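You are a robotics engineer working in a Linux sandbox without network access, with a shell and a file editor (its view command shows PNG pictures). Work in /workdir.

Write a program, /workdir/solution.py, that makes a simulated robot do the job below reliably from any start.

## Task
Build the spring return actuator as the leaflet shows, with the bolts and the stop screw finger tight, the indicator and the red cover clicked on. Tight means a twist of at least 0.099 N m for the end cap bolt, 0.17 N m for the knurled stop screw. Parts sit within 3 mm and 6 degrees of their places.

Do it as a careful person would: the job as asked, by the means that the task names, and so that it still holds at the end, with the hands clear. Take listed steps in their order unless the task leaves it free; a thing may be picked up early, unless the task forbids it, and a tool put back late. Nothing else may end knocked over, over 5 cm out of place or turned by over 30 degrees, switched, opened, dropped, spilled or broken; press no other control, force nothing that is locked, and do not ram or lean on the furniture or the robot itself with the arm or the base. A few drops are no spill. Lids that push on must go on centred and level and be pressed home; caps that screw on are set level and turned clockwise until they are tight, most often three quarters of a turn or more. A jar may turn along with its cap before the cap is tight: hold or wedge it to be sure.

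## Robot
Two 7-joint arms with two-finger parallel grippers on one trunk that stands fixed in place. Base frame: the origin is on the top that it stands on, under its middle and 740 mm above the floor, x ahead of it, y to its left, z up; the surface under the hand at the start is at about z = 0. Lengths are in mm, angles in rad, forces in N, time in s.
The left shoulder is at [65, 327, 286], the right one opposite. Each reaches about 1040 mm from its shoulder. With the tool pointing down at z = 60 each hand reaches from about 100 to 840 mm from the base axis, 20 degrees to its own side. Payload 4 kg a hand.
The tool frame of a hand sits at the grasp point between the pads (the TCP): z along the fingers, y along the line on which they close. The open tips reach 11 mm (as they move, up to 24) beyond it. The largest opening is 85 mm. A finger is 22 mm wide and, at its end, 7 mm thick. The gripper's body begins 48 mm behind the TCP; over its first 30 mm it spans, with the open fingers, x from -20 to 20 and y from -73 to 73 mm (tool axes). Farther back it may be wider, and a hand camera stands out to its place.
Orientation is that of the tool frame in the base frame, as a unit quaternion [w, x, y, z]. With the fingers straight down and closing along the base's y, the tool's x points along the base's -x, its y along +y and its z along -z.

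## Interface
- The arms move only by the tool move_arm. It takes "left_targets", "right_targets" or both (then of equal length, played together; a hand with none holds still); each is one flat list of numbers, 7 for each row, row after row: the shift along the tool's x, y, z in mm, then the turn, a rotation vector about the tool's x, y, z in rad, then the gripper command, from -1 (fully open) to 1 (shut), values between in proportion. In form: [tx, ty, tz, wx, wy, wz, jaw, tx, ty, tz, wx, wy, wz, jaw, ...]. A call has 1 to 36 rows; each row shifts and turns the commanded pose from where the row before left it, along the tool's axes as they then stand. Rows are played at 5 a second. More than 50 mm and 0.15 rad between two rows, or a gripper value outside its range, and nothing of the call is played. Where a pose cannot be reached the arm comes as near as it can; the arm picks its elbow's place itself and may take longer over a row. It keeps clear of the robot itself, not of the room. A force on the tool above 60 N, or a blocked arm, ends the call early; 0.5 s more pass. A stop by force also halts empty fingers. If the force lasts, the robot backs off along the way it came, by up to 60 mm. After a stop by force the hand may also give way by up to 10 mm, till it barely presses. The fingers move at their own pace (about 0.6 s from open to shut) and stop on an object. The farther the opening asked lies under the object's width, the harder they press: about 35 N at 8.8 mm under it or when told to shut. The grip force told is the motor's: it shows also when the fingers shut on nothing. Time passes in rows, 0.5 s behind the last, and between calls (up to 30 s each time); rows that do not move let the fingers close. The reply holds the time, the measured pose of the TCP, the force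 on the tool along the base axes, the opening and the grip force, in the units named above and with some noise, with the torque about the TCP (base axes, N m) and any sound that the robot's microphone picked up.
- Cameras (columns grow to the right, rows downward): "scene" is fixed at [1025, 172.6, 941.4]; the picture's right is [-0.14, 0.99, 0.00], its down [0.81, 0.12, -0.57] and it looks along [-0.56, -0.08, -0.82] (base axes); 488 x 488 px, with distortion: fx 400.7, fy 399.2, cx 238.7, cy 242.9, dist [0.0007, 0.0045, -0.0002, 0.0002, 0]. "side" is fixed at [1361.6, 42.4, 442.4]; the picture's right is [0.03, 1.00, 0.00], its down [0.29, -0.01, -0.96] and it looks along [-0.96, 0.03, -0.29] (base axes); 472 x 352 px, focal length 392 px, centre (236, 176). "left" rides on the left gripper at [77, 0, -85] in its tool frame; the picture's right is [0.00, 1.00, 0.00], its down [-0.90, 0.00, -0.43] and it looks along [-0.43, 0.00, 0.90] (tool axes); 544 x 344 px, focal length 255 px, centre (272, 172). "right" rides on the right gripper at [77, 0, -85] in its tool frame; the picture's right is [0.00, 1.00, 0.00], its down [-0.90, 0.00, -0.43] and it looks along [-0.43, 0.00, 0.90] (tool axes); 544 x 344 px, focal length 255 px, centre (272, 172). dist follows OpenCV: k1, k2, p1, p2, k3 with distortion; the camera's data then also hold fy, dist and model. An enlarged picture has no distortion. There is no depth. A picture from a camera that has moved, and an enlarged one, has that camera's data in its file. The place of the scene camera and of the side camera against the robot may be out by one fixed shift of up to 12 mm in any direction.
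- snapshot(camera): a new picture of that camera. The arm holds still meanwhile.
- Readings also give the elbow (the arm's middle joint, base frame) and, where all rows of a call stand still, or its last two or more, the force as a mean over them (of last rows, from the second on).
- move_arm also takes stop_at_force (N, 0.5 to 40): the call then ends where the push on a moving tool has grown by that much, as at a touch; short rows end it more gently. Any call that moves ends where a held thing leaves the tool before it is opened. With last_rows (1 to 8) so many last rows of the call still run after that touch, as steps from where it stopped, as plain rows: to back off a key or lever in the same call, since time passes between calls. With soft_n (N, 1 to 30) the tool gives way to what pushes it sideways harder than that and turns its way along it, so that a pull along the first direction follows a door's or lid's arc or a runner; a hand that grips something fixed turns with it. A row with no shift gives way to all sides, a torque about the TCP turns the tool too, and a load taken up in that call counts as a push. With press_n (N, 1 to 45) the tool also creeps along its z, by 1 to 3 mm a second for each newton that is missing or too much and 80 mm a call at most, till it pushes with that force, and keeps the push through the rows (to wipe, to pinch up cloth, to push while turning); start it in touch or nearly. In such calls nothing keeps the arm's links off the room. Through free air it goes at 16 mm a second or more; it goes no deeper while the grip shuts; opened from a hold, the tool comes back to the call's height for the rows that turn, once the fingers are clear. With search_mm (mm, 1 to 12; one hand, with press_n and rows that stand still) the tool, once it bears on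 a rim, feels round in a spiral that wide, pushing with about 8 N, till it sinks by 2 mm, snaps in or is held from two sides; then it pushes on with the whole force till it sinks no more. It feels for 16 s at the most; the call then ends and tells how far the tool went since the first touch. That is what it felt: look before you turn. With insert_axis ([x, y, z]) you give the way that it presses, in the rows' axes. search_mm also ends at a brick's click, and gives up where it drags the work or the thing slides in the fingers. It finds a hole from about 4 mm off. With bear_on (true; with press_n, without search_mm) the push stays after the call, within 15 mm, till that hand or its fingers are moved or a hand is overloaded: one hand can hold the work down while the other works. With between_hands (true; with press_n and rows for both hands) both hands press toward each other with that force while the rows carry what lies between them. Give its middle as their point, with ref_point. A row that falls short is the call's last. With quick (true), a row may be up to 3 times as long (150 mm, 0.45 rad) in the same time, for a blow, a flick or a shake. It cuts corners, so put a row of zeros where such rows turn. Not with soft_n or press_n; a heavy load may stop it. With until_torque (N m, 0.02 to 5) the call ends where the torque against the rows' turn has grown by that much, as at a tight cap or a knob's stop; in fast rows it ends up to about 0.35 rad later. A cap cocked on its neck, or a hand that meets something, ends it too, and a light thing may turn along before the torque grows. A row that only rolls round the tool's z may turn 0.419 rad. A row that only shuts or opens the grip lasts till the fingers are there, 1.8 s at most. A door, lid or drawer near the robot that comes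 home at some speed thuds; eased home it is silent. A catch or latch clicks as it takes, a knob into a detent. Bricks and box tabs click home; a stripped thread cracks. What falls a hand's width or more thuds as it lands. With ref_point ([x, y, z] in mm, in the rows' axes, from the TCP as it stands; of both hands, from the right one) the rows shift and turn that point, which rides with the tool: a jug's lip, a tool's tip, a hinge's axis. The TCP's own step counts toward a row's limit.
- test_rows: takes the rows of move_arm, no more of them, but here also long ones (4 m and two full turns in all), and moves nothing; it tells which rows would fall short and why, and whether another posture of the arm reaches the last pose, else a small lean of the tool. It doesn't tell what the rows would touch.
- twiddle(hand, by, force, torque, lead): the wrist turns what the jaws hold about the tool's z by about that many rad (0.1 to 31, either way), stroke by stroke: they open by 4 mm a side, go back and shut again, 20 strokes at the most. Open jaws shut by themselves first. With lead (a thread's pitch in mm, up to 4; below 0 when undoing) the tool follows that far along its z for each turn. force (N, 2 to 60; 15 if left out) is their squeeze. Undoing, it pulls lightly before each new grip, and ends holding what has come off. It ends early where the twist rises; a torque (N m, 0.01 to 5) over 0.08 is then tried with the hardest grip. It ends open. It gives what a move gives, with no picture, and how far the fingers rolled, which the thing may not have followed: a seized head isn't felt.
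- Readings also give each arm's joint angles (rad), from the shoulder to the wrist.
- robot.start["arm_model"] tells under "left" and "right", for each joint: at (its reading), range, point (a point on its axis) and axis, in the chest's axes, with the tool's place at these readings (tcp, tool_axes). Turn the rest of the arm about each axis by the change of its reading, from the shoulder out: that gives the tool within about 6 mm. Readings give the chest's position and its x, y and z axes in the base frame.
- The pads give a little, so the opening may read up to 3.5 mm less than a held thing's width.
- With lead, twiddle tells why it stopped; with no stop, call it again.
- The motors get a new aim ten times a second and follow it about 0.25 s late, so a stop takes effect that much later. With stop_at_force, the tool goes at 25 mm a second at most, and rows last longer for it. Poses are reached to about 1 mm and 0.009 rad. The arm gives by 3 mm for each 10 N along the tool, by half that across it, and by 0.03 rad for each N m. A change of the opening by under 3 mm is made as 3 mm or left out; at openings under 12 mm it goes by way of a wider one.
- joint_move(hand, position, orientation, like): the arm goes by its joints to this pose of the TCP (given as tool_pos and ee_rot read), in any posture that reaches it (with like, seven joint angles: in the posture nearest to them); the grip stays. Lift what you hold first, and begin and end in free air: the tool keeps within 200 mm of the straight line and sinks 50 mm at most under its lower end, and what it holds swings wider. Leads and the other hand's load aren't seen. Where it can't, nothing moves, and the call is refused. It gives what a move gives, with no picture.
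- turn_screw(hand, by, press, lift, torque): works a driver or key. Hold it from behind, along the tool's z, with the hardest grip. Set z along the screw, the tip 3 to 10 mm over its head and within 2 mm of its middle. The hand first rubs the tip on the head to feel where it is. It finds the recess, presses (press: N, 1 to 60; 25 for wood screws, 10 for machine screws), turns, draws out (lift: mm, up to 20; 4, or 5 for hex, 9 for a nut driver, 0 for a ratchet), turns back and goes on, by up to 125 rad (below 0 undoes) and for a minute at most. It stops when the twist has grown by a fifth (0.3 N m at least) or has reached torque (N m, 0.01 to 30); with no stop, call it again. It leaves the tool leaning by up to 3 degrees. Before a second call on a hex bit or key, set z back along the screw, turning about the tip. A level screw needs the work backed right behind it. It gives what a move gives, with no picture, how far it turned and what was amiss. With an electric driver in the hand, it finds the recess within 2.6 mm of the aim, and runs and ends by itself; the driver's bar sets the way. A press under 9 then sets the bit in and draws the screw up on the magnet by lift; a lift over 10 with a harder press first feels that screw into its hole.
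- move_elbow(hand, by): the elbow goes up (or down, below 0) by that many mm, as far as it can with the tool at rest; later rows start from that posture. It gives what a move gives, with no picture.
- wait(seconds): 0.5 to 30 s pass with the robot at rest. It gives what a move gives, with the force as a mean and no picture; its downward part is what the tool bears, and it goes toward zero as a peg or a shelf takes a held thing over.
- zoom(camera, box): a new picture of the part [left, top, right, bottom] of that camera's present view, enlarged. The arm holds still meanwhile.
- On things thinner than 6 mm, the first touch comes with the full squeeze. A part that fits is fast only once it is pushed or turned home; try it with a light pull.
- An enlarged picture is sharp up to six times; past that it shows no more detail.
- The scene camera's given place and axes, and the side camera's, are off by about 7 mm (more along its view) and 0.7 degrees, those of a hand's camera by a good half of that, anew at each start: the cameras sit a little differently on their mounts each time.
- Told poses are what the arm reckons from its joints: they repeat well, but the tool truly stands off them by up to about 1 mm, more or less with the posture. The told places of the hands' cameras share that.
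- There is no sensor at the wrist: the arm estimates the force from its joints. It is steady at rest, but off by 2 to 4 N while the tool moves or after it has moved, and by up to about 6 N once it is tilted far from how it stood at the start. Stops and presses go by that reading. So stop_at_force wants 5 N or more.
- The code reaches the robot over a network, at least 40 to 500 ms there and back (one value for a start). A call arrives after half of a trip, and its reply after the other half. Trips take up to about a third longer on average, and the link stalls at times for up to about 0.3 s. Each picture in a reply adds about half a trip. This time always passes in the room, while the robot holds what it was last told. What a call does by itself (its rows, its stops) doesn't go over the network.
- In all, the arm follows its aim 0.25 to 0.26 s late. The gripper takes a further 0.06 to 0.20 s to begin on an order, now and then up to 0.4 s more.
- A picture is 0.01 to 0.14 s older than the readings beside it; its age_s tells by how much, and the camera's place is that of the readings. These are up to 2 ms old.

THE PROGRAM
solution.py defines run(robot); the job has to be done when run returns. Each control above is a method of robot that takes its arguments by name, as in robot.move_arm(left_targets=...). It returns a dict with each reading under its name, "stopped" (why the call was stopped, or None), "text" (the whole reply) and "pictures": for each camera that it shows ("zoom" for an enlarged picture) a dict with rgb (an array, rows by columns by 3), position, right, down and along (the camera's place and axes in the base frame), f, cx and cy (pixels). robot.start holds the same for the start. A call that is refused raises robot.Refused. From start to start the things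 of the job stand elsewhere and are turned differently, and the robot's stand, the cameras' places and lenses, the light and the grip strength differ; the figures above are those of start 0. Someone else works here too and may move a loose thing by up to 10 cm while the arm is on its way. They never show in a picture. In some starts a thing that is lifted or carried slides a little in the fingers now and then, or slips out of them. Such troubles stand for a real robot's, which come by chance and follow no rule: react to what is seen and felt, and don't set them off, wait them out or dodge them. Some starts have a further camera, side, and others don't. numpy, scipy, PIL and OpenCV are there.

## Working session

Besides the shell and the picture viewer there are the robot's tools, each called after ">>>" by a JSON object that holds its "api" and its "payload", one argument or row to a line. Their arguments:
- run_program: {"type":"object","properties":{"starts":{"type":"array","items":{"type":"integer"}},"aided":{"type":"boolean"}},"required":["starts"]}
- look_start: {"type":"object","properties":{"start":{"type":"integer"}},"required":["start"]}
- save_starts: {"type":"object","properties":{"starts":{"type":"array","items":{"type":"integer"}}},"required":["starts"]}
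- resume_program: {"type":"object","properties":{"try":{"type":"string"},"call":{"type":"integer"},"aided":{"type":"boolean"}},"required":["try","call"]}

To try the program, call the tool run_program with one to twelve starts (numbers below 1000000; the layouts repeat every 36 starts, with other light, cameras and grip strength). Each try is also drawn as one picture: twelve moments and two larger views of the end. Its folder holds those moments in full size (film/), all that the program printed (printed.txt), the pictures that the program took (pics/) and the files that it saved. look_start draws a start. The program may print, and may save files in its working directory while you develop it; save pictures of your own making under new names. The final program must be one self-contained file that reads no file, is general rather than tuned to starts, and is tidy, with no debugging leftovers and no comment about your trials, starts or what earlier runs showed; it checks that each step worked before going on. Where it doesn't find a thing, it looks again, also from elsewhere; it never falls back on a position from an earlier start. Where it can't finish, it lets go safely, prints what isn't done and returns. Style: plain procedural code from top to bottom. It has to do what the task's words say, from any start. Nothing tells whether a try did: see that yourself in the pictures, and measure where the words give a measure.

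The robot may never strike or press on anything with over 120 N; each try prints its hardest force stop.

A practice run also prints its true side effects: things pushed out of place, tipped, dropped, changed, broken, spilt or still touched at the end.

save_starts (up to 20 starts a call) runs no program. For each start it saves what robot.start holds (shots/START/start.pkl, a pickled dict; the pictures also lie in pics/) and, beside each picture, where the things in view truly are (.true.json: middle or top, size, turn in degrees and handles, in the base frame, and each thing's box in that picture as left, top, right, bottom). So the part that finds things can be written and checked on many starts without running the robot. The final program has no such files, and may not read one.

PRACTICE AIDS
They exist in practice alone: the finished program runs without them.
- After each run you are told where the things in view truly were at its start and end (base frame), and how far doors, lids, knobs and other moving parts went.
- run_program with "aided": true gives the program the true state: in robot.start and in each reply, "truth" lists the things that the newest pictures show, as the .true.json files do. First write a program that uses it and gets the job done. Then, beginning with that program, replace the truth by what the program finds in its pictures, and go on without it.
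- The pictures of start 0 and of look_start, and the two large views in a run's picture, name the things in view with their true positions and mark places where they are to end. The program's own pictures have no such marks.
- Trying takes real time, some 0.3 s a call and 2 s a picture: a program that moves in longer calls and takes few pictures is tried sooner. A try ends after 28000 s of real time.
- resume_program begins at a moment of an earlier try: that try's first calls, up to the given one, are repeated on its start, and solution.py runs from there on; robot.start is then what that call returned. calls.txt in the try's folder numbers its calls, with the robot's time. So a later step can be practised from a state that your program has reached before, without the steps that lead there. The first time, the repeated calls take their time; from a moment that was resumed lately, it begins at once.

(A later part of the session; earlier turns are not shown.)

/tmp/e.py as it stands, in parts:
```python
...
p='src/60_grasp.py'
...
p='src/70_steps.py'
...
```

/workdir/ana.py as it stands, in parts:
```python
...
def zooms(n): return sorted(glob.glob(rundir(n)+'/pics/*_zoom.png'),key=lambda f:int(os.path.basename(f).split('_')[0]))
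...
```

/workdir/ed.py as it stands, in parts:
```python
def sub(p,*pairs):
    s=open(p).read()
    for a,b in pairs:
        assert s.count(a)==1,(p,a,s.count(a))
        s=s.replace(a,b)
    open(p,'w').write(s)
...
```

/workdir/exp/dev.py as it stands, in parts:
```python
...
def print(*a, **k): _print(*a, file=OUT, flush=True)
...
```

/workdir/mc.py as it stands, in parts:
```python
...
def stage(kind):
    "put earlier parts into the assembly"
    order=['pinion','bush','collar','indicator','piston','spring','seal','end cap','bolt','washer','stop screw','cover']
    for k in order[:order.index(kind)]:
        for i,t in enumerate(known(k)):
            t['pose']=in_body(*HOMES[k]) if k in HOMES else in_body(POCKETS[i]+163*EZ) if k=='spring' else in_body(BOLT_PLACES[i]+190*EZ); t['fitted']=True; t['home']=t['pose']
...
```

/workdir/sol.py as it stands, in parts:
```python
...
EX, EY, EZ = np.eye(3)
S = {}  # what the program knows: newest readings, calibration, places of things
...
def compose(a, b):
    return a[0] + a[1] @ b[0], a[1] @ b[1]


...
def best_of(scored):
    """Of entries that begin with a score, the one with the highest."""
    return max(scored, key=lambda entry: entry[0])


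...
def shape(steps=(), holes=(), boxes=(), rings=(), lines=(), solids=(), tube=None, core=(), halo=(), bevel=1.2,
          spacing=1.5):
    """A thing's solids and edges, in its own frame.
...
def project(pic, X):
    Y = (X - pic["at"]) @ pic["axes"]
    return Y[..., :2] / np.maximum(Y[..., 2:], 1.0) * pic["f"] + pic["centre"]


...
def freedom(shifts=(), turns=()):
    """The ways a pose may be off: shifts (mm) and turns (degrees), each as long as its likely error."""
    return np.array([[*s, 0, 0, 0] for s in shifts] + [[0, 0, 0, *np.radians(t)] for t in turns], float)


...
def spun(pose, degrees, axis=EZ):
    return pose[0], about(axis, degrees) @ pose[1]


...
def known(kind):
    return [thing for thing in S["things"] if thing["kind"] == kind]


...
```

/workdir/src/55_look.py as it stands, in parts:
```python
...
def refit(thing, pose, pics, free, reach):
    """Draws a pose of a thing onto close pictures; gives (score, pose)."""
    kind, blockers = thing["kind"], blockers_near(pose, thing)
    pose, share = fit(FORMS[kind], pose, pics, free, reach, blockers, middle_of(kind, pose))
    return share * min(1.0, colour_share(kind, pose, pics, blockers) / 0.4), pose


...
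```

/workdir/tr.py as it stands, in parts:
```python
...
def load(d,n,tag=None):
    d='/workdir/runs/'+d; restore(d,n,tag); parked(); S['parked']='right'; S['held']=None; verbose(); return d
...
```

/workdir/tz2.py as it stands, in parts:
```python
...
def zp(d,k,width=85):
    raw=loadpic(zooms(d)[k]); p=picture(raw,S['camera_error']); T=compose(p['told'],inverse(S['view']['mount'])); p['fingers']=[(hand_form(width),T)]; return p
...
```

```bash
cd /workdir && sed -n 1480,1830p solution.py
```

```text
            thing["pose"] = pose
            if np.linalg.norm(middle_of(kind, pose) - aimed_at) < 20:
                S["things"].append(thing)
                return pin_down(thing, pics)
    raise Trouble(f"the {kind} could not be made out")


# ---------------------------------------------------------------- taking and putting down

# A part is gripped across a width that it has over a stretch of its axis, the fingers reaching down to one of the
# lows; a ring is gripped by its wall, at that radius. Grips after the first serve only to put a part somewhere handier,
# and so do those from end to end.
Grip = collections.namedtuple("Grip", "width stretch lows wall endwise", defaults=[0, False])


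def end_to_end(z0, z1):
    return Grip(z1 - z0, (z0, z1), (), endwise=True)


GRIPS = {
    "pinion": [Grip(17.6, (18, 51), (22.5,)), Grip(26, (-31, 18), (-12, -28)), Grip(17.6, (-61, -31), (-56,))],
    "bush": [Grip(33.4, (0.5, 11), (1.9,)), Grip(33.4, (0.5, 11), (-7,)), end_to_end(-11, 11)],
    "collar": [Grip(29.4, (-4, 4), (-3.1,)), end_to_end(-4, 4)],
    "indicator": [Grip(37.4, (-8, 8), (-7, -4)), end_to_end(-8, 8)],
    "piston": [Grip(16, (0, 16), (2,)), Grip(74.2, (-16, 0), (-14,))],
    "spring": [Grip(15.6, (-19, 19), (8, 2, -4)), end_to_end(-19, 19)],
    "seal": [Grip(4.6, (-2.3, 2.3), (-3.8, -2.8, -1.4), 42.6)],
    "end cap": [Grip(29.6, (36, 52), (38.5,))],
    "bolt": [Grip(13, (0, 10), (-1.5, -4.5, -8)), Grip(7.6, (-50, 0), (-25, -38, -52)), end_to_end(-50, 10)],
    "washer": [Grip(20.6, (-1.5, 1.5), (-2.8, -1.2, -0.6))],
    "stop screw": [Grip(21.6, (0, 12.6), (0, -5)), Grip(9.4, (-29, 0), (-25, -34)), end_to_end(-29, 12.6)],
    "cover": [Grip(28, (0, 13.7), (4, 1.5)), end_to_end(0, 15)],
}
# A part first meets the assembly at entry mm from its place and is let go short mm from it. Stopping up to guided mm
# before that, it is led by chamfers and only wants a press; up to engaged mm before, it is safe to let go of.
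# Its turn about its axis is right every key degrees; 0 stands for any.
Job = collections.namedtuple("Job", "entry short guided engaged key")
JOBS = {"pinion": Job(94, 14, 0, 2.5, 0), "bush": Job(40, 0, 13, 13, 0), "collar": Job(18, 0, 9, 4, 0),
        "indicator": Job(10, 0, 6, 5, 180), "piston": Job(71, 0, 12, 8, 360), "spring": Job(32, 0, 0, 3.5, 0),
        "seal": Job(32, 6.2, 0, 4, 0), "end cap": Job(28, 0, 7, 6, 90), "bolt": Job(50, 7.4, 0, 1.5, 0),
        "washer": Job(3, 3, 0, 3, 0), "stop screw": Job(29, 9, 0, 2.5, 0), "cover": Job(11, 0, 0, 5, 0)}
SPINS = range(0, 360, 15)
SPUN = {spin: about(EZ, spin) for spin in SPINS}
STEEPEST_PICK, STEEPEST_DELIVERY = 56, 85  # degrees by which the hand may lean


def hold_pose(grip, tilt, past, low, flip, spin):
    """The tool's pose in a part's frame: tilted off the axis, its tips past it and its lowest corner at low.

    On a wall the hand is tilted outwards; from end to end, low is how far aside of the axis it grips.
    """
    R = about(EY, tilt) @ frame(-EZ, heading(flip))
    tip = vec(-past, 0, low + 11 * np.sin(np.radians(tilt)))
    if grip.wall:
        R = about(EX, -tilt) @ frame(-EZ, heading(flip))
        tip = vec(0, grip.wall + low * np.tan(np.radians(tilt)), low)
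    if grip.endwise:
        R = about(EY, tilt) @ frame(-EZ, heading(flip + 90))
        tip = vec(-past, low, np.mean(grip.stretch))
    return compose((np.zeros(3), about(EZ, spin)), (tip - R[:, 2] * tip_reach(grip.width), R))


def hold_sorts(grip, anywhere):
    """The ways to take a grip, but for the spin about the part's axis, as (cost, way): by how well the pads bear."""
    if grip.wall:
        return [(grip.lows.index(low), (grip, tilt, 0, low, flip))
                for tilt in (15, 8, 0) for low in grip.lows for flip in (0, 180)]
    if grip.endwise:
        return [(2.0 + (aside / 7) ** 2 + ((past - 5) / 4) ** 2, (grip, 90, past, aside, flip))
                for past in (1.5, 3, 5) for aside in (0, -7, 7) for flip in (0, 180)]
    z, length, sorts = np.linspace(*grip.stretch, 40), grip.stretch[1] - grip.stretch[0], []
    lows = (*grip.lows, grip.stretch[0] - 6, grip.stretch[0] - 14) if anywhere else grip.lows
    for tilt, past, low in itertools.product((*range(0, 91, 10), 110, 130, 150), (-2, 0, 2.5, 5, 8), lows):
        sine, cosine = np.sin(np.radians(tilt)), np.cos(np.radians(tilt))
        above = z - low - 11 * sine
        depth, aside = past * sine + above * cosine, past * cosine - above * sine
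        bearing = np.mean(np.clip(depth / min(5, length / 2), 0, 1) * np.clip((11 - np.abs(aside)) / 2, 0, 1)) * length
        sorts.append((bearing, (past * cosine / 8) ** 2 + 0.3 * lows.index(low), (grip, tilt, past, low)))
    ample = min(max(sort[0] for sort in sorts), 18 if grip is GRIPS["pinion"][0] else 9)
    return [(cost + 8 * max(0, 1 - bearing / ample) ** 2, (*way, flip))
            for bearing, cost, way in sorts if bearing > 0.4 * ample for flip in (0, 180)]


def backed(pose, by):
    """A tool pose drawn back along its fingers."""
    return moved(pose, -by * pose[1][:, 2])


def crowding(poses, width, obstacles, ample=7, load=None):
    """A cost for how far the hand's room at these poses falls short of ample."""
    gap = hand_gaps(poses, width, obstacles, load).min(0)
    things, own = gap[:len(obstacles) + 1], gap[len(obstacles) + 1:]
    if things.min() < 0.3 or own.min() < 9:
        return np.inf
    return np.sum((np.maximum(0, ample - things) / 5) ** 2) + np.sum((np.maximum(0, 35 - own) / 12) ** 2)


def stance(poses):
    """A cost for the arm's posture at the first of these poses and for its lean there, and its joint angles."""
    hand = working_hand()
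    found = postures(hand, poses[0])
    if not found or not all(reachable(hand, pose) for pose in poses[1:]) or forearm_gap(hand, [found[0][1]]) < 5:
        return np.inf, None
    return 0.5 * found[0][0] + (angle_between(poses[0][1][:, 2], -EZ) / 35) ** 2, found[0][1]


def best_delivery(thing, hold, width, goals, out):
    """The cheapest of the goals for a part in a given hold, as (cost, tool pose, joint angles)."""
    best, tried = (np.inf, None, None), []
    for pose in (compose(goal, hold) for goal in goals):
        if angle_between(pose[1][:, 2], -EZ) < STEEPEST_DELIVERY:
            tried.append((*stance([pose, moved(pose, out * (JOBS[thing["kind"]].entry + 20))]), pose))
    for cost, joints, pose in sorted(tried, key=lambda entry: entry[0]):
        if cost < best[0]:
            poses = [moved(pose, 2 * out), backed(moved(pose, 2 * out), 15), backed(pose, 45), moved(pose, 25 * out)]
            cost += crowding(poses, width + 3, others(thing))
            best = min(best, (cost, pose, joints), key=lambda entry: entry[0])
    return best


def lifting(pose, from_under):
    """The tool poses by which a gripped part is lifted: straight up, or drawn out from under something."""
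    if from_under:
        return [moved(pose, 10 * EZ), *(backed(moved(pose, 10 * EZ), by) for by in (15, 30, 45, 60, 80))]
    return [moved(pose, 15 * EZ), moved(pose, 50 * EZ)]


def overhung(thing):
    """Whether a part lies under, or nearly under, one that sticks out of the body."""
    X = FORMS[thing["kind"]]["corners"] @ thing["pose"][1].T + thing["pose"][0]
    return X[:, 2].max() < 70 and any(
        distance(FORMS[other["kind"]], other["pose"], X * (1, 1, 0) + SHAFT_HEIGHT * EZ).min() < 15
        for other in S["things"] if other.get("fitted") and abs(other["pose"][1][2, 2]) < 0.5)


def best_approach(thing, pose, width):
    """The cost of gripping a part at a tool pose, with the opening to come in with and the joint angles.

    Where the part seems sunk into what it lies on, that is taken to be lower by as much.
    """
    pose, from_under = moved(pose, thing["sunk"] * EZ), overhung(thing)
    way_up, load = lifting(pose, from_under), (FORMS[thing["kind"]], compose(inverse(pose), thing["pose"]))
    cramp = crowding([pose, *way_up], width, others(thing))
    if from_under and cramp < np.inf:
        cramp += crowding(way_up[1:], width, others(thing), 10, load)
    cost, joints = stance([pose, backed(pose, 80), way_up[-1]]) if cramp < np.inf else (np.inf, None)
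    if cost == np.inf:
        return cost, None, None
    X = FORMS[thing["kind"]]["core"] @ thing["pose"][1].T + thing["pose"][0]
    eye = compose(backed(pose, 25), (CAMERA_PLACE, np.eye(3)))[0]
    cost += cramp / 2 + 2 * covered(X, eye, blockers_near(thing["pose"], thing))
    cost += sum(4 for place, R in thing.get("tried", ())
                if np.linalg.norm(place - pose[0]) < 20 and np.linalg.norm(rotvec(R.T @ pose[1])) < 0.3)
    way = [backed(pose, by) for by in (0, 12, 30, 55, 80)]
    tight, spare = min((crowding(way, width + spare, others()) + (14 - spare) ** 2 / 60, spare)
                       for spare in (min(14, 85 - width), 8, 4))
    return cost + tight, width + spare, joints


def grasp_options(thing, goal_lean, anywhere):
    """The grips worth trying on a part as it lies, as (least cost, own cost, way, end, spin), cheapest first."""
    kind, R, options = thing["kind"], thing["pose"][1], []
    ends = [R, R @ about(EX, 180)] if kind in TWO_WAY else [R]
    if not KINDS[kind][2]:
        ends = [frame(end[:, 2], EZ if abs(end[2, 2]) < 0.99 else S["body"]["pose"][1][:, 0]) for end in ends]
    sorts = [sort for grip in GRIPS[kind][:None if anywhere else 1] for sort in hold_sorts(grip, anywhere)]
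    for (cost, way), end, spin in itertools.product(sorts, ends, SPINS):
        (ahead, aside, upward), tilt = end[2] @ SPUN[spin], np.radians(way[1])
        lean = np.degrees(np.arccos(np.clip(np.sin(tilt) * ahead + np.cos(tilt) * upward, -1, 1)))
        if lean < STEEPEST_PICK and abs(goal_lean - way[1]) < STEEPEST_DELIVERY:
            slope = upward if way[0].endwise else aside
            cost += (slope / 0.3) ** 2 + (wrap(spin - 30, 60) * upward / 12) ** 2 * (kind == "bolt")
            options.append((cost + (lean / 35) ** 2 + ((goal_lean - way[1]) / 35) ** 2, cost, way, end, spin))
    return sorted(options, key=lambda option: option[0])


def plan_grasp(thing, goals, out, approaches, deliveries, anywhere=False):
    """The best grip for taking a part to one of the goals, which it nears from the side that out points to; or None.

    Approaches and deliveries keep what has been worked out for the part where it lies, and for these goals.
    """
    key, place, best, patience = JOBS[thing["kind"]].key, thing["pose"][0], {"cost": np.inf}, 120
    for least, cost, way, end, spin in grasp_options(thing, angle_between(goals[0][1][:, 2], EZ), anywhere):
        if least > min(best["cost"] - 0.3, 12) or patience <= 0:
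            break
        hold, width = hold_pose(*way, spin), way[0].width
        here, there = (way, end.tobytes(), spin), (*way, spin % key if key else 0)
        if cost + deliveries.get(there, (0,))[0] >= best["cost"] - 0.3:
            continue
        if here not in approaches:
            approaches[here] = best_approach(thing, compose((place, end), hold), width)
        approach, spread, joints = approaches[here]
        patience -= best["cost"] < 4
        if cost + approach >= best["cost"] - 0.3:
            continue
        if there not in deliveries:
            deliveries[there] = best_delivery(thing, hold_pose(*there), width, goals, out)
        delivery, pose, far_joints = deliveries[there]
        cost += approach + delivery + (0.2 * np.abs(joints - far_joints).max() if delivery < np.inf else 0)
        if cost < best["cost"]:
            best = {"cost": cost, "pose": (place, end), "grip": way[0], "hold": hold, "opening": spread,
                    "goal": compose(pose, inverse(hold))}
    return best if best["cost"] < np.inf else None


def centred(grip, hold):
    """A part's pose in the tool frame once the closing fingers have drawn it to their middle."""
    place, R = inverse(hold)
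    if grip.wall:
        wall = place + R @ (grip.wall * unit(hold[0] * (1, 1, 0)))
        return place - wall[1] * EY, R
    gripped = np.mean(grip.stretch) * EZ
    level = frame(R[:, 2] * (EY if grip.endwise else 1 - EY), R[:, 0])
    return (place + R @ gripped) * (1, 0, 1) - level @ gripped, level


def holding():
    """Whether the fingers stand as wide as the part that they should hold."""
    return S["held"] is not None and -3.8 < opening(working_hand()) - S["held"]["grip"].width < 3


def held_pose():
    return compose(tool(working_hand()), S["held"]["in_hand"])


def seen_in_hand(slides):
    """The held part's pose in the tool frame as the camera shows it, with a score; it may have slid down by so much."""
    thing, (place, R) = S["held"], tool(HAND)
    kind, pose = thing["kind"], compose(held_pose(), thing["bias"])
    pic, blockers = look(middle_of(kind, pose), FORMS[kind]["radius"] + 12), blockers_near(pose)
    down, across, _ = frame(R[:, 1], -EZ).T
    free = freedom([3 * down, 0.5 * across], [4 * R[:, 1]] + [3 * pose[1][:, 2]] * bool(JOBS[kind].key))
    pads = place + R[:, 2] * (tip_reach(opening(HAND)) - 6)
    found = [fit(FORMS[kind], moved(pose, slide * down), [pic], free, 2.0, blockers, pads) for slide in slides]
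    pose, share = max(found, key=lambda entry: entry[1])
    return compose(inverse(tool(HAND)), pose), share


def check_hold():
    """Makes sure that the part is still held, and allows for it if it has slid in the fingers."""
    thing = S["held"]
    if not holding():
        raise Trouble(f"the {thing['kind']} is no longer in the fingers")
    seen, share = seen_in_hand((0, 3, 6, 9))
    seen = compose(seen, inverse(thing["bias"]))
    shift, R = compose(inverse(thing["in_hand"]), seen)
    if share > 0.6 * thing["share"] and (np.linalg.norm(shift) > 1.3 or np.degrees(np.linalg.norm(rotvec(R))) > 2.5):
        thing["in_hand"] = seen


def still_there(thing, pics):
    """Sets a part's place by the pictures taken on the way down to it; raises where they don't show it there."""
    kind, blockers = thing["kind"], blockers_near(thing["pose"], thing)
    pics = [pic for pic in pics if in_sight(kind, thing["pose"], pic, blockers)[0].mean() > 0.3]
    if pics:
        _, pose = refit(thing, thing["pose"], pics, freedom([2 * EX, 2 * EY], [2 * EZ]), 2.0)
        score = fit(FORMS[kind], pose, pics[-1:], freedom([0.3 * EX, 0.3 * EY]), 1.0, blockers)[1]
        if score < 0.45 * thing["score"] or np.linalg.norm(middle_of(kind, pose) - middle_of(kind, thing["pose"])) > 4:
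            raise Trouble(f"the {kind} is not where it was")
        thing["pose"] = pose


def come_down(thing, hold, width):
    """Brings the open fingers round a part, looking at it on the way; for a flat washer, down until they touch."""
    hand, pics = working_hand(), []
    set_jaws(hand, width)
    travel(hand, backed(compose(thing["pose"], hold), 80))
    for back in (80, 25) if hand == HAND else ():
        if back < 80:
            checked(line(hand, backed(compose(thing["pose"], hold), back), step=20))
        pics.append(look(middle_of(thing["kind"], thing["pose"]), FORMS[thing["kind"]]["radius"] + 10))
        still_there(thing, pics)
    pose = compose(thing["pose"], hold)
    lies_flat = thing["kind"] == "washer" and hand_gaps([pose], width, others(thing)).min() < 2.5
    line(hand, backed(pose, 18), backed(pose, -4 * lies_flat), step=5, stop_at_force=7 if lies_flat else 10)
    if np.linalg.norm(tool(hand)[0] - pose[0]) > 3 + lies_flat:
        raise Trouble(f"the fingers met something on their way to the {thing['kind']}")


def take(thing, grasp):
    """Grips a part and lifts it."""
    hand = working_hand()
    thing.update(pose=grasp["pose"], grip=grasp["grip"], astray=True, misses=thing.get("misses", 0) + 1)
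    thing.setdefault("tried", []).append(compose(grasp["pose"], grasp["hold"]))
    come_down(thing, grasp["hold"], grasp["opening"])
    set_jaws(hand, 0)
    thing["in_hand"] = centred(thing["grip"], compose(inverse(thing["pose"]), tool(hand)))
    thing["bias"], S["held"] = (np.zeros(3), np.eye(3)), thing
    if not holding():
        S["held"] = None
        set_jaws(hand, grasp["opening"])
        raise Trouble(f"the fingers did not close on the {thing['kind']}")
    forget(thing)
    thing["misses"] = 0
    if hand == HAND:
        seen, thing["share"] = seen_in_hand((0,))
        thing["bias"] = compose(inverse(thing["in_hand"]), seen)
    checked(line(hand, *lifting(S["aim"][hand], overhung(thing)), step=18))


def let_go():
    """Opens the fingers, draws them back, and counts the part among the things that stand about."""
    hand, thing = working_hand(), S["held"]
    thing.update(pose=held_pose(), astray=False)
    S["things"].append(thing)
    S["held"] = None
    set_jaws(hand, thing["grip"].width + 6)
    line(hand, backed(S["aim"][hand], 20), backed(S["aim"][hand], 45), step=15)


def put_down(pose):
    """Lowers the held part on to the bench, or a holder, at a pose and lets go of it."""
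    hand, there = working_hand(), compose(pose, inverse(S["held"]["in_hand"]))
    travel(hand, moved(there, 45 * EZ))
    checked(line(hand, moved(there, 15 * EZ)))
    line(hand, moved(there, -3 * EZ), step=3, stop_at_force=6)
    let_go()


def room_round(spots, obstacles):
    """How much room there is round places on the bench; tall things count as nearer than they are."""
    X = spots * (1, 1, 0) + (S["bench"] + 3) * EZ
    return np.min([distance(form, pose, X) - 30 * (form["corners"][:, 2].max() > 100)
                   for form, pose in obstacles + POSTS], axis=0)


def free_spots():
    """Places on the bench among the holders where there is most room for a part."""
    anchors = [thing["pose"][0] for thing in S["things"]
               if thing["kind"] == "foot" or KINDS[thing["kind"]][1] == "dark"]
    spots = np.array([a + (b - a) * share for a, b in itertools.combinations(anchors, 2)
                      for share in np.arange(0.2, 0.85, 0.1)]).reshape(-1, 3) * (1, 1, 0)
    room, chosen = room_round(spots, others()), []
    for spot in spots[np.argsort(-room)][:np.sum(room > 0.6 * room.max(initial=0))]:
        if all(np.linalg.norm(spot - other) > 60 for other in chosen):
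            chosen.append(spot)
    return chosen[:3]


def plan_set_up(thing, goals, out=None):
    """A grip for putting a part down elsewhere, turned towards the goals as far as can be; or None.

    Given the side from which the goals are neared, it tries for a place from which the part can go on to them.
    The seal goes back on its rails, where the fingers can reach under it.
    """
    kind, was, approaches, deliveries, first = thing["kind"], thing["pose"], {}, {}, None
    ups = [up for up, lifts in KINDS[kind][3] if 0 in lifts] + list(circle(1, 12)) * (kind == "indicator")
    spots = free_spots()
    if kind == "seal":
        spots = [plate["pose"][0] * (1, 1, 0) + 15 * EZ for plate in known("seal plate")]
    for up in sorted(ups, key=lambda up: min(angle_between(up, R[2]) for _, R in goals)):
```

View /workdir/v/a.png

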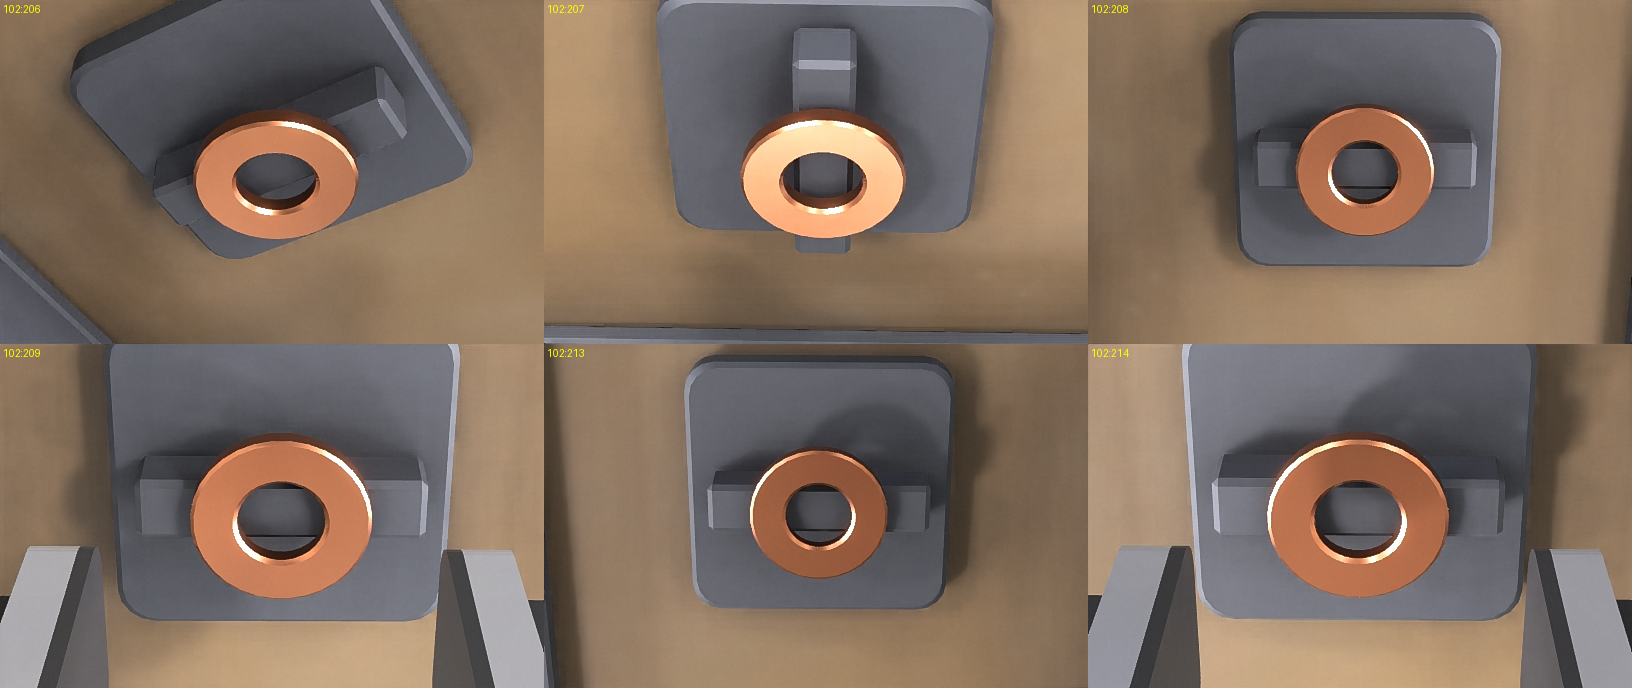

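```bash
cd /workdir && sed -n 1330,1486p solution.py
```

```text
    for az, lean, away in itertools.product(range(15, 360, 30), leans, (150, 220, 320)):
        view = view_pose(middle, az, lean, away + form["radius"])
        for cost, joints in postures(HAND, view)[:1]:
            eye = view[0] + view[1] @ CAMERA_PLACE
            options.append((cost + 10 * covered(X, eye, blockers) + away / 120 - lean / 40, joints, view, eye))
    while options:
        options.sort(key=lambda option: option[0] + 0.7 * np.abs(option[1] - joint_angles(HAND)).max())
        _, _, view, eye = options.pop(0)
        if visit(view):
            options = [option for option in options if angle_between(option[3] - middle, eye - middle) > 35]
            yield look(middle, form["radius"] + (24 if thing["astray"] else 12))


def refit(thing, pose, pics, free, reach):
    """Draws a pose of a thing onto close pictures; gives (score, pose)."""
    kind, blockers = thing["kind"], blockers_near(pose, thing)
    pose, share = fit(FORMS[kind], pose, pics, free, reach, blockers, middle_of(kind, pose))
    return share * min(1.0, colour_share(kind, pose, pics, blockers) / 0.4), pose


def settled(kind, pose):
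    """The pose set exactly into the way of resting that it is near, if the thing has an even side to rest on."""
    for up, _ in KINDS[kind][3] if kind != "piston" else ():
        axis = pose[1][:, 2]
        lean = angle_between(axis, EZ) - angle_between(up, EZ)
        if abs(lean) < 6:
            R = turn(np.cross(axis, EZ) / max(np.hypot(*axis[:2]), 1e-9) * np.radians(lean))
            middle = middle_of(kind, pose)
            return middle + R @ (pose[0] - middle), R @ pose[1]
    return pose


def bar_evidence(thing, pose, pics):
    """How plainly the pictures show the indicator's black bar where it would be at this pose."""
    X, likes = BAR_MARKS @ pose[1].T + pose[0], []
    for pic in pics:
        seen = inside(pic, project(pic, X), 2)
        for blocker in [(FORMS["indicator"], pose), *pic["fingers"], *blockers_near(pose, thing)]:
            seen &= ~hidden(*blocker, X, pic["at"])
        left, bar, right = (sample(pic["rgb"], project(pic, X + aside * pose[1][:, 1]))[seen, 0] + 1
                            for aside in (-5.5, 0, 5.5))
        likes += list(np.clip(4 * (1 - bar / np.minimum(left, right)), 0, 1) - 0.3)
    return np.sum(likes) / (len(likes) + len(X) / 2)


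def rack_evidence(thing, pose, pics):
    """How plainly the pictures show the piston's rack where it would be at this pose."""
    blockers = [(FORMS["piston disc"], pose), *blockers_near(pose, thing)]
    shown = sum(len(outline(FORMS["piston rack"], pose, pic, blockers)[0]) for pic in pics)
    share = fit(FORMS["piston rack"], pose, pics, freedom(0.3 * np.eye(3)), 1.0, blockers)[1]
    return share * shown / (shown + 50) - 0.1


def hollow_evidence(thing, pose, pics):
    """How plainly the pictures show the cover's dark hollow, and its even top, where they would be at this pose."""
    likes = []
    for pic, (z, facing) in itertools.product(pics, ((0, -1), (15, 1))):
        hollow, rim = (circle(r, 12, z) @ pose[1].T + pose[0] for r in (6, 12))
        if (angle_between(pic["at"] - pose[0], facing * pose[1][:, 2]) < 68
                and covered(hollow, pic["at"], [*pic["fingers"], *blockers_near(pose, thing)]) < 0.2):
            inner, outer = (np.median(sample(pic["rgb"], project(pic, X))[:, 0]) + 1 for X in (hollow, rim))
            likes.append(facing * (0.5 - np.clip(5 * (0.95 - inner / outer), 0, 1)))
    return np.sum(likes) / (len(likes) + 0.5)


# What shows which way a part is turned, where its outline doesn't.
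TELLING = {"piston": rack_evidence, "indicator": bar_evidence, "cover": hollow_evidence}


def told_apart(thing, pics):
    """Of the turns that leave a part's outline much the same, the pose that shows; looks from lower if none does."""
    kind, face_down = thing["kind"], thing["pose"][1][2, 2] < -0.3
    flips, spins = {"piston": ((0,), range(0, 360, 10 if face_down else 60)),
                    "indicator": ((0, 180), range(0, 180, 10)), "cover": ((0, 180), (0,))}[kind]
    middle, more, evidence = FORMS[kind]["middle"][2] * EZ, close_pictures(thing, (20, 30, 40)), TELLING[kind]
    turns = [about(EY, flip) @ about(EZ, spin) for flip in flips for spin in spins]
    poses = [compose(thing["pose"], (middle - R @ middle, R)) for R in turns]
    while True:
        score, pose = best_of((evidence(thing, pose, pics), pose) for pose in poses)
        pic = next(more, None) if score < 0.22 and len(pics) < 7 else None
        if pic is None:
            return pose
        pics.append(pic)


def leaning(kind, pose, by):
    """A pose tipped by a rotation vector about the thing's middle, its lowest point kept as high as it was."""
    tipped = nudged(pose, vec(0, 0, 0, *by), middle_of(kind, pose))
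    was, now = (place[2] + (FORMS[kind]["corners"] @ R[2]).min() for place, R in (pose, tipped))
    return moved(tipped, (was - now) * EZ)


def any_tilt(thing, pose, pics):
    """Draws a part onto close pictures with every freedom, also as leaning on something; gives (score, pose)."""
    kind, found = thing["kind"], [refit(thing, pose, pics, freedom(2 * np.eye(3), 3 * np.eye(3)), 2.0)]
    if found[0][0] < 0.75:
        tipped = [leaning(kind, pose, heading(az) * np.radians(tilt))
                  for tilt, step in ((10, 45), (20, 30), (30, 20)) for az in range(0, 360, step)]
        for _, rough in scan(FORMS[kind], tipped, pics, (EX, EY), 10.0, blockers_near(pose, thing))[:4]:
            score, rough = refit(thing, rough, pics, freedom(3 * np.eye(3), 5 * np.eye(3)), 3.0)
            found.append((score - 0.05, rough))
    return best_of(found)


def make_out(thing):
    """Takes close pictures of a part that isn't counted among the things; gives the score, its pose, and them."""
    kind, middle = thing["kind"], middle_of(thing["kind"], thing["pose"])
    S["things"].append(thing)
    try:
        pics = list(itertools.islice(close_pictures(thing), 2 + thing["astray"]))
    finally:
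        forget(thing)
    floor, region = top_height() * (middle[2] > BODY_TOP - 30), (middle[:2] - 50, middle[:2] + 50)
    rough = [examine(kind, thing["pose"], pics)]
    rough += [(score, pose) for score, pose, _ in sightings(kind, pics, region, 1, floor, thing["astray"])]
    least = max(0.05, 0.5 * max(score for score, _ in rough))
    score, pose = best_of([any_tilt(thing, pose, pics) for score, pose in rough if score > least] or rough)
    return score * bool(floor or not overlaps(kind, pose)), pose, pics


def pin_down(thing, pics):
    """Sets the exact pose of a part that close pictures show, with the turn that its outline leaves open."""
    kind = thing["kind"]
    if kind in TELLING:
        thing["pose"] = told_apart(thing, pics)
    spin = [4 * thing["pose"][1][:, 2]] if KINDS[kind][2] else []
    free_score, free_pose = refit(thing, thing["pose"], pics, freedom(2 * np.eye(3), 3 * np.eye(3)), 2.0)
    score, pose = refit(thing, settled(kind, free_pose), pics, freedom(2 * np.eye(3), [3 * EZ, *spin]), 1.2)
    thing["score"], thing["pose"] = (score, pose) if score > free_score - 0.08 else (free_score, free_pose)
    sunk = -hovers(kind, thing["pose"], thing)
    thing["sunk"] = np.clip(sunk, 0, 1.6) * (sunk < 2.5)


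def inspect(thing):
    """Looks closely at a loose part for its exact pose, and finds it anew where it has gone."""
    kind, lost = thing["kind"], all(other is not thing for other in S["things"])
    for _ in range(6):
        if lost:
            found = search(kind, middle_of(kind, thing["pose"]))
            thing["pose"], thing["astray"] = found["pose"], True
            forget(found)
        forget(thing)
        aimed_at = middle_of(kind, thing["pose"])
        score, pose, pics = make_out(thing)
        lost = score <= 0.4
        if lost and not thing["astray"]:
            lost, thing["astray"] = False, True
        elif lost:
            S["looked in vain"][kind].append(aimed_at)
        else:
            thing["pose"] = pose
            if np.linalg.norm(middle_of(kind, pose) - aimed_at) < 20:
                S["things"].append(thing)
                return pin_down(thing, pics)
    raise Trouble(f"the {kind} could not be made out")
```

```bash
cd /workdir && sed -n 1160,1330p solution.py; cat tz2.py; sed -n 418,445p solution.py
```

```text
# ---------------------------------------------------------------- looking round

# Places (x, y) of the camera high over the bench and the side that it faces from; the second lot is for what is missed.
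STATIONS = ([(700, 200, 315), (502, -5, 315), (290, -215, 315), (220, 195, 225)],
            [(150, -170, 270), (330, 60, 20), (480, 330, 0), (780, 400, 330), (620, 80, 260)])
# Azimuth, lean and distance of the views of the body's top by which the camera is calibrated.
CALIBRATION_VIEWS = ([(225, 0, 190), (270, -20, 300), (315, 25, 200), (0, -25, 180), (45, 0, 190), (80, -15, 260),
                      (340, 5, 170)], [(250, 10, 220), (295, -10, 170), (20, 15, 240), (60, -25, 200)])


def overview(pose):
    """The whole view from a pose, then four enlarged quarters of what the fingers leave free of it."""
    if not visit(pose):
        return []
    size = S["view"]["size"]
    corners = [size * (x, y) for x in (1 / 12, 1 / 2) for y in (0, 5 / 12)]
    return [shoot([0, 0, *size])] + [shoot([*corner, *(corner + size * 5 / 12)]) for corner in corners]


def look_round(stations):
    """Pictures of the whole bench, taken from high enough to pass over whatever stands on it."""
    unseen = {"kind": "unseen", "pose": (np.zeros(3), np.eye(3))}
    S["things"].append(unseen)
    try:
        park(HELPER)
        if known("body"):
            forget(unseen)
        return [pic for x, y, az in stations
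                for pic in overview((vec(x, y, 420) - tool_down(az) @ CAMERA_PLACE, tool_down(az)))]
    finally:
        forget(unseen)


def balance_colours(pics):
    """Takes the light's colour from the brown of the bench."""
    grid = np.array([(x, y, 0) for x in range(100, 700, 20) for y in range(-200, 400, 20)], float)
    rgb = np.concatenate([sample(pic["rgb"], project(pic, grid))[inside(pic, project(pic, grid))] for pic in pics])
    brown = rgb[(rgb[:, 0] > 1.2 * rgb[:, 2]) & (rgb[:, 1] > rgb[:, 2]) & (rgb[:, 0] > rgb[:, 1])]
    S["gain"] = BENCH_COLOUR / np.median(brown if len(brown) > 200 else rgb, axis=0)


def calibrate(whole_views):
    """Looks at the body's top from several sides; tells whether its place and the camera's error came out."""
    pics, pads = [], pad_sightings(whole_views)
    for views in CALIBRATION_VIEWS:
        top = S["body"]["pose"][0] + BODY_TOP * EZ
        for pose in (view_pose(top, *view) for view in views):
            if visit(pose):
                pics.append(look(top, 75))
        if adjust_camera(pics, pads) and adjust_camera(pics, pads):
            return True
    return False


def in_body(point, R=np.eye(3)):
    return compose(S["body"]["pose"], (vec(*point), R))


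def side_hole_share(turned, pics):
    """How well the pictures show the side hole where it would be with the body turned by so much."""
    hole = compose(spun(S["body"]["pose"], turned), (vec(0, -48, SHAFT_HEIGHT), frame(-EY, EX)))
    facing = [pic for pic in pics if angle_between(pic["at"] - hole[0], hole[1][:, 2]) < 70]
    return fit(FORMS["side hole"], hole, facing, freedom(0.3 * np.eye(3)), 1.5)[1]


def find_side_hole(pics):
    """Turns the body's frame so that its -y points out of the side hole."""
    for turned in sorted(range(0, 360, 90), key=lambda turned: -side_hole_share(turned, pics)):
        out = spun(S["body"]["pose"], turned)[1] @ -EY
        hole = S["body"]["pose"][0] + 48 * out + SHAFT_HEIGHT * EZ
        for pose in (view_pose(hole, azimuth(out) + aside, 20, 200) for aside in (0, 25, -25)):
            if visit(pose) and side_hole_share(turned, [look(hole, 40)]) > 0.35:
                S["body"]["pose"] = spun(S["body"]["pose"], turned)
                return
    raise Trouble("the body's side hole was not found")


def find_leaflet(whole_views, least):
    """Adds the leaflet to the known things, and tells whether that is sure; its print misleads, so much is tried."""
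    score, pose, _ = best_of([(0, None, 0), *sightings("leaflet", whole_views, WHOLE_BENCH, 30, 0, False)])
    if score > least:
        S["things"].append({"kind": "leaflet", "pose": pose})
    return score > 0.65


def find_body(pics):
    """Finds the body and calibrates the camera on it; tells whether that worked."""
    balance_colours(pics)
    if not detect("body", pics[::5], 1):
        return False
    S["body"] = known("body")[0]
    find_leaflet(pics[::5], 0.3)
    if not calibrate(pics[::5]):
        S["things"] = []
        return False
    for pic in pics:
        place_camera(pic, S["camera_error"])
    find_side_hole(pics)
    return True


def survey():
    """Finds the body, then the leaflet, which may hide other things, then everything else on the bench."""
    pics, sure = [], False
    for stations in STATIONS:
        pics += look_round(stations)
        if not known("body") and not find_body(pics):
            continue
        if not sure:
            S["things"] = [S["body"], {"kind": "foot", "pose": S["body"]["pose"]}]
            sure = find_leaflet(pics[::5], 0.5)
        for kind in filter(missing, list(KINDS)[2:]):
            detect(kind, pics, missing(kind))
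        if sure and not any(map(missing, KINDS)):
            break
    if not known("body"):
        raise Trouble("the body was not found")


def top_height():
    """How high the flat top of the assembly is by now."""
    return CAP_TOP if any(cap["fitted"] for cap in known("end cap")) else BODY_TOP


def places_to_look(near):
    """Pictures, region and floor for each stage of a search: round a point, on the assembly, all over the bench."""
    if near is not None:
        spot = vec(*near[:2], S["bench"])
        views = [view_pose(spot, az, lean, 380) for lean in (-15, 0) for az in (315, 50, 230, 0, 270, 100)]
        yield sum(itertools.islice(filter(None, map(overview, views)), 3), []), (spot[:2] - 180, spot[:2] + 180), 0
    top = in_body((0, 0, top_height()))[0]
    views = filter(visit, (view_pose(top, az, 0, 230) for az in (315, 45, 225, 0, 270)))
    yield [look(top, 75) for _ in itertools.islice(views, 3)], (top[:2] - 70, top[:2] + 70), top_height()
    pics = []
    for stations in STATIONS:
        pics += look_round(stations)
        yield pics, WHOLE_BENCH, 0


def loose_parts():
    return [thing for thing in S["things"] if thing["kind"] in JOBS and not thing["fitted"]]


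def seems_gone(thing, pics):
    """Whether pictures that should show a part at its known place don't."""
    blockers = blockers_near(thing["pose"], thing)
    pics = [pic for pic in pics if in_sight(thing["kind"], thing["pose"], pic, blockers)[0].mean() > 0.6]
    return len(pics) > 2 and refit(thing, thing["pose"], pics, freedom([2 * EX, 2 * EY]), 1.5)[0] < 0.22


def search(kind, near=None):
    """Looks for a part that isn't where it was, and gives it; others that have been moved are found anew too."""
    for pics, region, floor in places_to_look(near):
        doubtful = [thing for thing in loose_parts() if not floor and seems_gone(thing, pics)]
        for thing in doubtful:
            forget(thing)
        found = detect(kind, pics, 1, region, floor, astray=True)
        for thing in doubtful:
            if not detect(thing["kind"], pics, 1, region, astray=True) and not overlaps(thing["kind"], thing["pose"]):
                S["things"].append(thing)
        if found:
            return found[0]
    raise DeadEnd(f"no {kind} was found")


def close_pictures(thing, leans=(-10, 5, 20)):
    """Takes picture after picture of a thing from places where it shows well, each from another side."""
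    form, pose, blockers = FORMS[thing["kind"]], thing["pose"], blockers_near(thing["pose"], thing) + POSTS
    X, middle = form["skin"][::max(1, len(form["skin"]) // 50)] @ pose[1].T + pose[0], middle_of(thing["kind"], pose)
    options = []
    for az, lean, away in itertools.product(range(15, 360, 30), leans, (150, 220, 320)):
from tk import *
import sys,json
def zp(d,k,width=85):
    raw=loadpic(zooms(d)[k]); p=picture(raw,S['camera_error']); T=compose(p['told'],inverse(S['view']['mount'])); p['fingers']=[(hand_form(width),T)]; return p
def replay_survey(name,lots):
    d='/workdir/runs/'+name; load('025_start40',60,'surveyed')
    S['things']=[]; S['camera_error']=np.zeros(6); S['bench']=0.0; n=[0]
    def nxt(*a): n[0]+=1; return zp(d,n[0]-1)
    sol.shoot=sol.look=nxt; sol.visit=lambda p:True; sol.park=lambda h:None
    st=sol.STATIONS; sol.STATIONS=st[:lots]; t=time.time(); survey(); sol.STATIONS=st
    pickle.dump({k:S[k] for k in ('things','camera_error','bench','body','gain')},open(f'v/zs_{name}.pkl','wb'))
    print(name,'missing',[k for k in KINDS if missing(k)],n,f'{time.time()-t:.0f}s')
    print('  ','; '.join(f"{t['kind']} {np.round(t['pose'][0]).astype(int).tolist()}" for t in S['things']),flush=True)
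for a in sys.argv[1:] if __name__=="__main__" else ():
    name,lots=a.split(':'); replay_survey(name,int(lots))
LOW = (0, 6)
KINDS = {
    "body": (1, "metal", 90, [(EZ, (0,))]),
    "leaflet": (1, "white", 360, [(tilted(58, 90), (-104,))]),
    "end cap": (1, "blue", 90, [(EZ, (0, 12)), (EX, (0,))]),
    "piston": (1, "metal", 360, [(tilted(45), LOW), (tilted(66, 90), (0,)), (tilted(66, -90), (0,)), (EZ, (7,)),
                                 (tilted(79, 180), (0,))]),
    "tray": (1, "dark", 180, [(EZ, (0,))]),
    "rack": (1, "dark", 180, [(EZ, (0,))]),
    "spring plate": (1, "dark", 180, [(EZ, (0,))]),
    "seal plate": (1, "dark", 90, [(EZ, (0,))]),
    "piston holder": (1, "dark", 180, [(EZ, (0,))]),
    "washer stand": (1, "dark", 180, [(EZ, (0,))]),
    "pinion": (1, "metal", 0, [(EX, LOW)]),
    "indicator": (1, "yellow", 180, [(EY, LOW), (EZ, LOW), (-EZ, LOW)]),
    "bush": (1, "white", 0, [(EX, LOW), (EZ, LOW), (-EZ, LOW)]),
    "collar": (1, "brass", 0, [(EX, LOW), (EZ, LOW)]),
    "seal": (1, "orange", 0, [(EZ, (15, 6, 0))]),
    "cover": (1, "red", 0, [(EZ, LOW), (-EZ, LOW), (EX, LOW)]),
    "spring": (6, "red", 0, [(EZ, LOW), (EX, LOW)]),
    "washer": (1, "copper", 0, [(EZ, (14, 6, 0))]),
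    "bolt": (4, "metal", 60, [(EZ, (4,)), (tilted(87), LOW)]),
    "stop screw": (1, "metal", 0, [(EX, LOW), (tilted(77), (0,)), (-EZ, LOW)]),
}
TWO_WAY = ("collar", "spring", "washer", "seal")  # the same from both ends

# ---------------------------------------------------------------- pictures and outlines
```

```bash
cd /workdir && export OMP_NUM_THREADS=1 && ls v/zs_032_start102.pkl && cat >> ty8.py <<'E'
T=compose(g['pose'],g['hold']); print('plan closing line',np.round(T[1][:,1],2),'stand y',np.round(st['pose'][1][:,1],2))
for k in (207,208,209): p=zp(d,k); print(k,'camera right',np.round(p['axes'][:,0],2))
E
python3 ty8.py 032_start102 206 207; cat runs/032_start102/calls.txt | awk '{print $4}' | sort | uniq -c
```

```text
v/zs_032_start102.pkl
survey [199.9 -16.3  15.5] stand [198.9 -15.4  -0.1] [('cover', array([399.5,  -0.4,  -0. ])), ('washer', array([199.9, -16.3,  15.5])), ('stop screw', array([ 445.1, -184.6,   10.8]))]
[199.5 -16.2  16. ] 0.0 0.9630681818181818
(0, 0, -2.8, 0, 270, 20.6) 1.1791160642820917 34.6
-2.8 [(0, inf), (30, inf), (60, inf), (90, 0.4), (120, inf), (150, inf), (180, inf), (210, inf), (240, inf), (270, 0.1), (300, inf), (330, inf)]
-1.2 [(0, 1.8), (30, 1.9), (60, 1.1), (90, 0.4), (120, 1.3), (150, 2.2), (180, 2.1), (210, 2.0), (240, 1.0), (270, 0.1), (300, 0.8), (330, 1.7)]
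-0.6 [(0, 1.5), (30, 1.5), (60, 0.9), (90, 0.4), (120, 1.1), (150, 1.8), (180, 1.8), (210, 1.6), (240, 0.8), (270, 0.1), (300, 0.6), (330, 1.4)]
[(np.float64(0.0), (110, 0, -2.8)), (np.float64(0.0), (130, 0, -2.8)), (np.float64(0.0), (0, 0, -2.8)), (np.float64(0.0), (150, 0, -2.8)), (np.float64(0.0), (110, 2.5, -2.8)), (np.float64(0.0), (90, 2.5, -2.8)), (np.float64(0.0), (90, 5, -2.8)), (np.float64(0.0), (90, 8, -2.8)), (np.float64(0.0), (130, -2, -2.8)), (np.float64(0.0), (130, 2.5, -2.8)), (np.float64(0.0), (110, 5, -2.8)), (np.float64(0.1), (0, -2, -2.8))]
0 0.6352357796490616
90 0.29771858809646257
plan closing line [-0.71 -0.7   0.  ] stand y [ 0.72 -0.7  -0.  ]
207 camera right [-0.7  -0.71 -0.01]
208 camera right [ 0.71 -0.71 -0.  ]
209 camera right [ 0.71 -0.71 -0.  ]
    211 joint_move
    443 move_arm
     15 twiddle
    253 zoom
```

```bash
cd /workdir && export OMP_NUM_THREADS=1 && grep -n "def pin_down" -B2 -A14 src/*.py | head -40; cat ed.py; ls v/zs_*; cat mk.sh
```

```text
src/55_look.py-294-
src/55_look.py-295-
src/55_look.py:296:def pin_down(thing, pics):
src/55_look.py-297-    """Sets the exact pose of a part that close pictures show, with the turn that its outline leaves open."""
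src/55_look.py-298-    kind = thing["kind"]
src/55_look.py-299-    if kind in TELLING:
src/55_look.py-300-        thing["pose"] = told_apart(thing, pics)
src/55_look.py-301-    spin = [4 * thing["pose"][1][:, 2]] if KINDS[kind][2] else []
src/55_look.py-302-    free_score, free_pose = refit(thing, thing["pose"], pics, freedom(2 * np.eye(3), 3 * np.eye(3)), 2.0)
src/55_look.py-303-    score, pose = refit(thing, settled(kind, free_pose), pics, freedom(2 * np.eye(3), [3 * EZ, *spin]), 1.2)
src/55_look.py-304-    thing["score"], thing["pose"] = (score, pose) if score > free_score - 0.08 else (free_score, free_pose)
src/55_look.py-305-    sunk = -hovers(kind, thing["pose"], thing)
src/55_look.py-306-    thing["sunk"] = np.clip(sunk, 0, 1.6) * (sunk < 2.5)
src/55_look.py-307-    note("inspected", kind, thing["pose"], round(score, 2), round(free_score, 2))
src/55_look.py-308-
src/55_look.py-309-
src/55_look.py-310-def inspect(thing):
def sub(p,*pairs):
    s=open(p).read()
    for a,b in pairs:
        assert s.count(a)==1,(p,a,s.count(a))
        s=s.replace(a,b)
    open(p,'w').write(s)
def between(p,a,b):
    s=open(p).read(); i=s.index(a); return s[i:s.index(b,i)] if b else s[i:]
v/zs_022_start1.pkl
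v/zs_026_start20.pkl
v/zs_026_start24.pkl
v/zs_026_start28.pkl
v/zs_027_start30.pkl
v/zs_030_start101.pkl
v/zs_030_start96.pkl
v/zs_030_start99.pkl
v/zs_032_start102.pkl
v/zs_032_start111.pkl
#!/bin/bash
# mk.sh exp/file.py : dev build ; mk.sh : final build (note() lines dropped)
cd /workdir
if [ -z "$1" ]; then cat src/*.py | grep -v '^ *note(' > solution.py; else cat src/*.py exp/dev.py "$@" > solution.py; fi
(cat src/*.py; echo "def note(*a): pass") > sol.py
python3 -c "import ast;ast.parse(open('solution.py').read())"
```

```bash
cd /workdir && export OMP_NUM_THREADS=1 && python3 - <<'E'
from ed import *
sub('src/55_look.py',
('''def pin_down(thing, pics):
    """Sets the exact pose of a part that close pictures show, with the turn that its outline leaves open."""
    kind = thing["kind"]
''','''def find_rib(stand, pics):
    """Turns the washer's stand, whose plate is square, so that its rib runs as close pictures show it."""
    score, pose = best_of(refit(stand, spun(stand["pose"], turned), pics, freedom([EX, EY], [2 * EZ]), 1.5)
                          for turned in (0, 90))
    if score > 0.4:
        stand["pose"] = pose


def pin_down(thing, pics):
    """Sets the exact pose of a part that close pictures show, with the turn that its outline leaves open."""
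    kind = thing["kind"]
    for stand in known("washer stand") if kind == "washer" else ():
        find_rib(stand, pics)
'''))
E
./mk.sh && cat > ty9.py <<'E'
from tz2 import *
from PIL import Image
for name in sys.argv[1:]:
    d='/workdir/runs/'+name; load('025_start40',60,'surveyed'); S.update(pickle.load(open(f'v/zs_{name}.pkl','rb'))); S['body']=known('body')[0]; stage('washer')
    th=known('washer')[0]; st=known('washer stand')[0]; Z=zooms(d); ks=[]
    for k in range(150,len(Z)):
        p=zp(d,k); uv=project(p,th['pose'][0][None])[0]
        if np.linalg.norm(uv-np.array(p['rgb'].shape[1::-1])/2)<30 and p['f']>600: ks.append(k)
        if len(ks)==2: break
    if len(ks)<2: print(name,'none'); continue
    P=[zp(d,k) for k in ks]; was=st['pose']; t=time.time()
    print(name,ks,[round(refit(st,spun(was,a),P,freedom([EX,EY],[2*EZ]),1.5)[0],2) for a in (0,90)],end=' ')
    for a in (0,90):
        st['pose']=spun(was,a); sol.find_rib(st,P); print(np.round(st['pose'][1][:2,1],2),np.round(st['pose'][0]-was[0],1),end=' | ')
    print(f'{time.time()-t:.1f}s',flush=True)
E
for s in 103 105 108 110; do python3 tz2.py 032_start$s:1 >/dev/null 2>&1 & [ $s = 105 ] && wait; done; wait; python3 ty9.py 032_start102 030_start96 030_start99 032_start103 032_start105 032_start108 032_start110
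```

```text
032_start102 [206, 207] [0.62, 0.3] [ 0.71 -0.7 ] [ 0.5  0.  -0. ] | [-0.71  0.7 ] [ 0.5  0.  -0. ] | 0.1s
030_start96 none
030_start99 [206, 207] [0.85, 0.54] [ 0.71 -0.7 ] [-0.2  0.1  0. ] | [-0.71  0.7 ] [-0.2  0.   0. ] | 0.2s
032_start103 [206, 207] [0.44, 0.69] [ 0.7  -0.71] [-0.4  0.1 -0. ] | [ 0.7  -0.71] [-0.4  0.1 -0. ] | 0.3s
032_start105 [206, 207] [0.83, 0.62] [ 0.71 -0.7 ] [ 0.3 -0.2 -0. ] | [-0.71  0.7 ] [ 0.3 -0.2 -0. ] | 0.3s
032_start108 [216, 217] [0.26, 0.19] [ 0.71 -0.7 ] [0. 0. 0.] | [0.7  0.71] [0. 0. 0.] | 0.1s
032_start110 [230, 231] [0.65, 0.47] [ 0.71 -0.71] [-0.4  0.7 -0. ] | [-0.71  0.71] [-0.4  0.7 -0. ] | 0.2s
```

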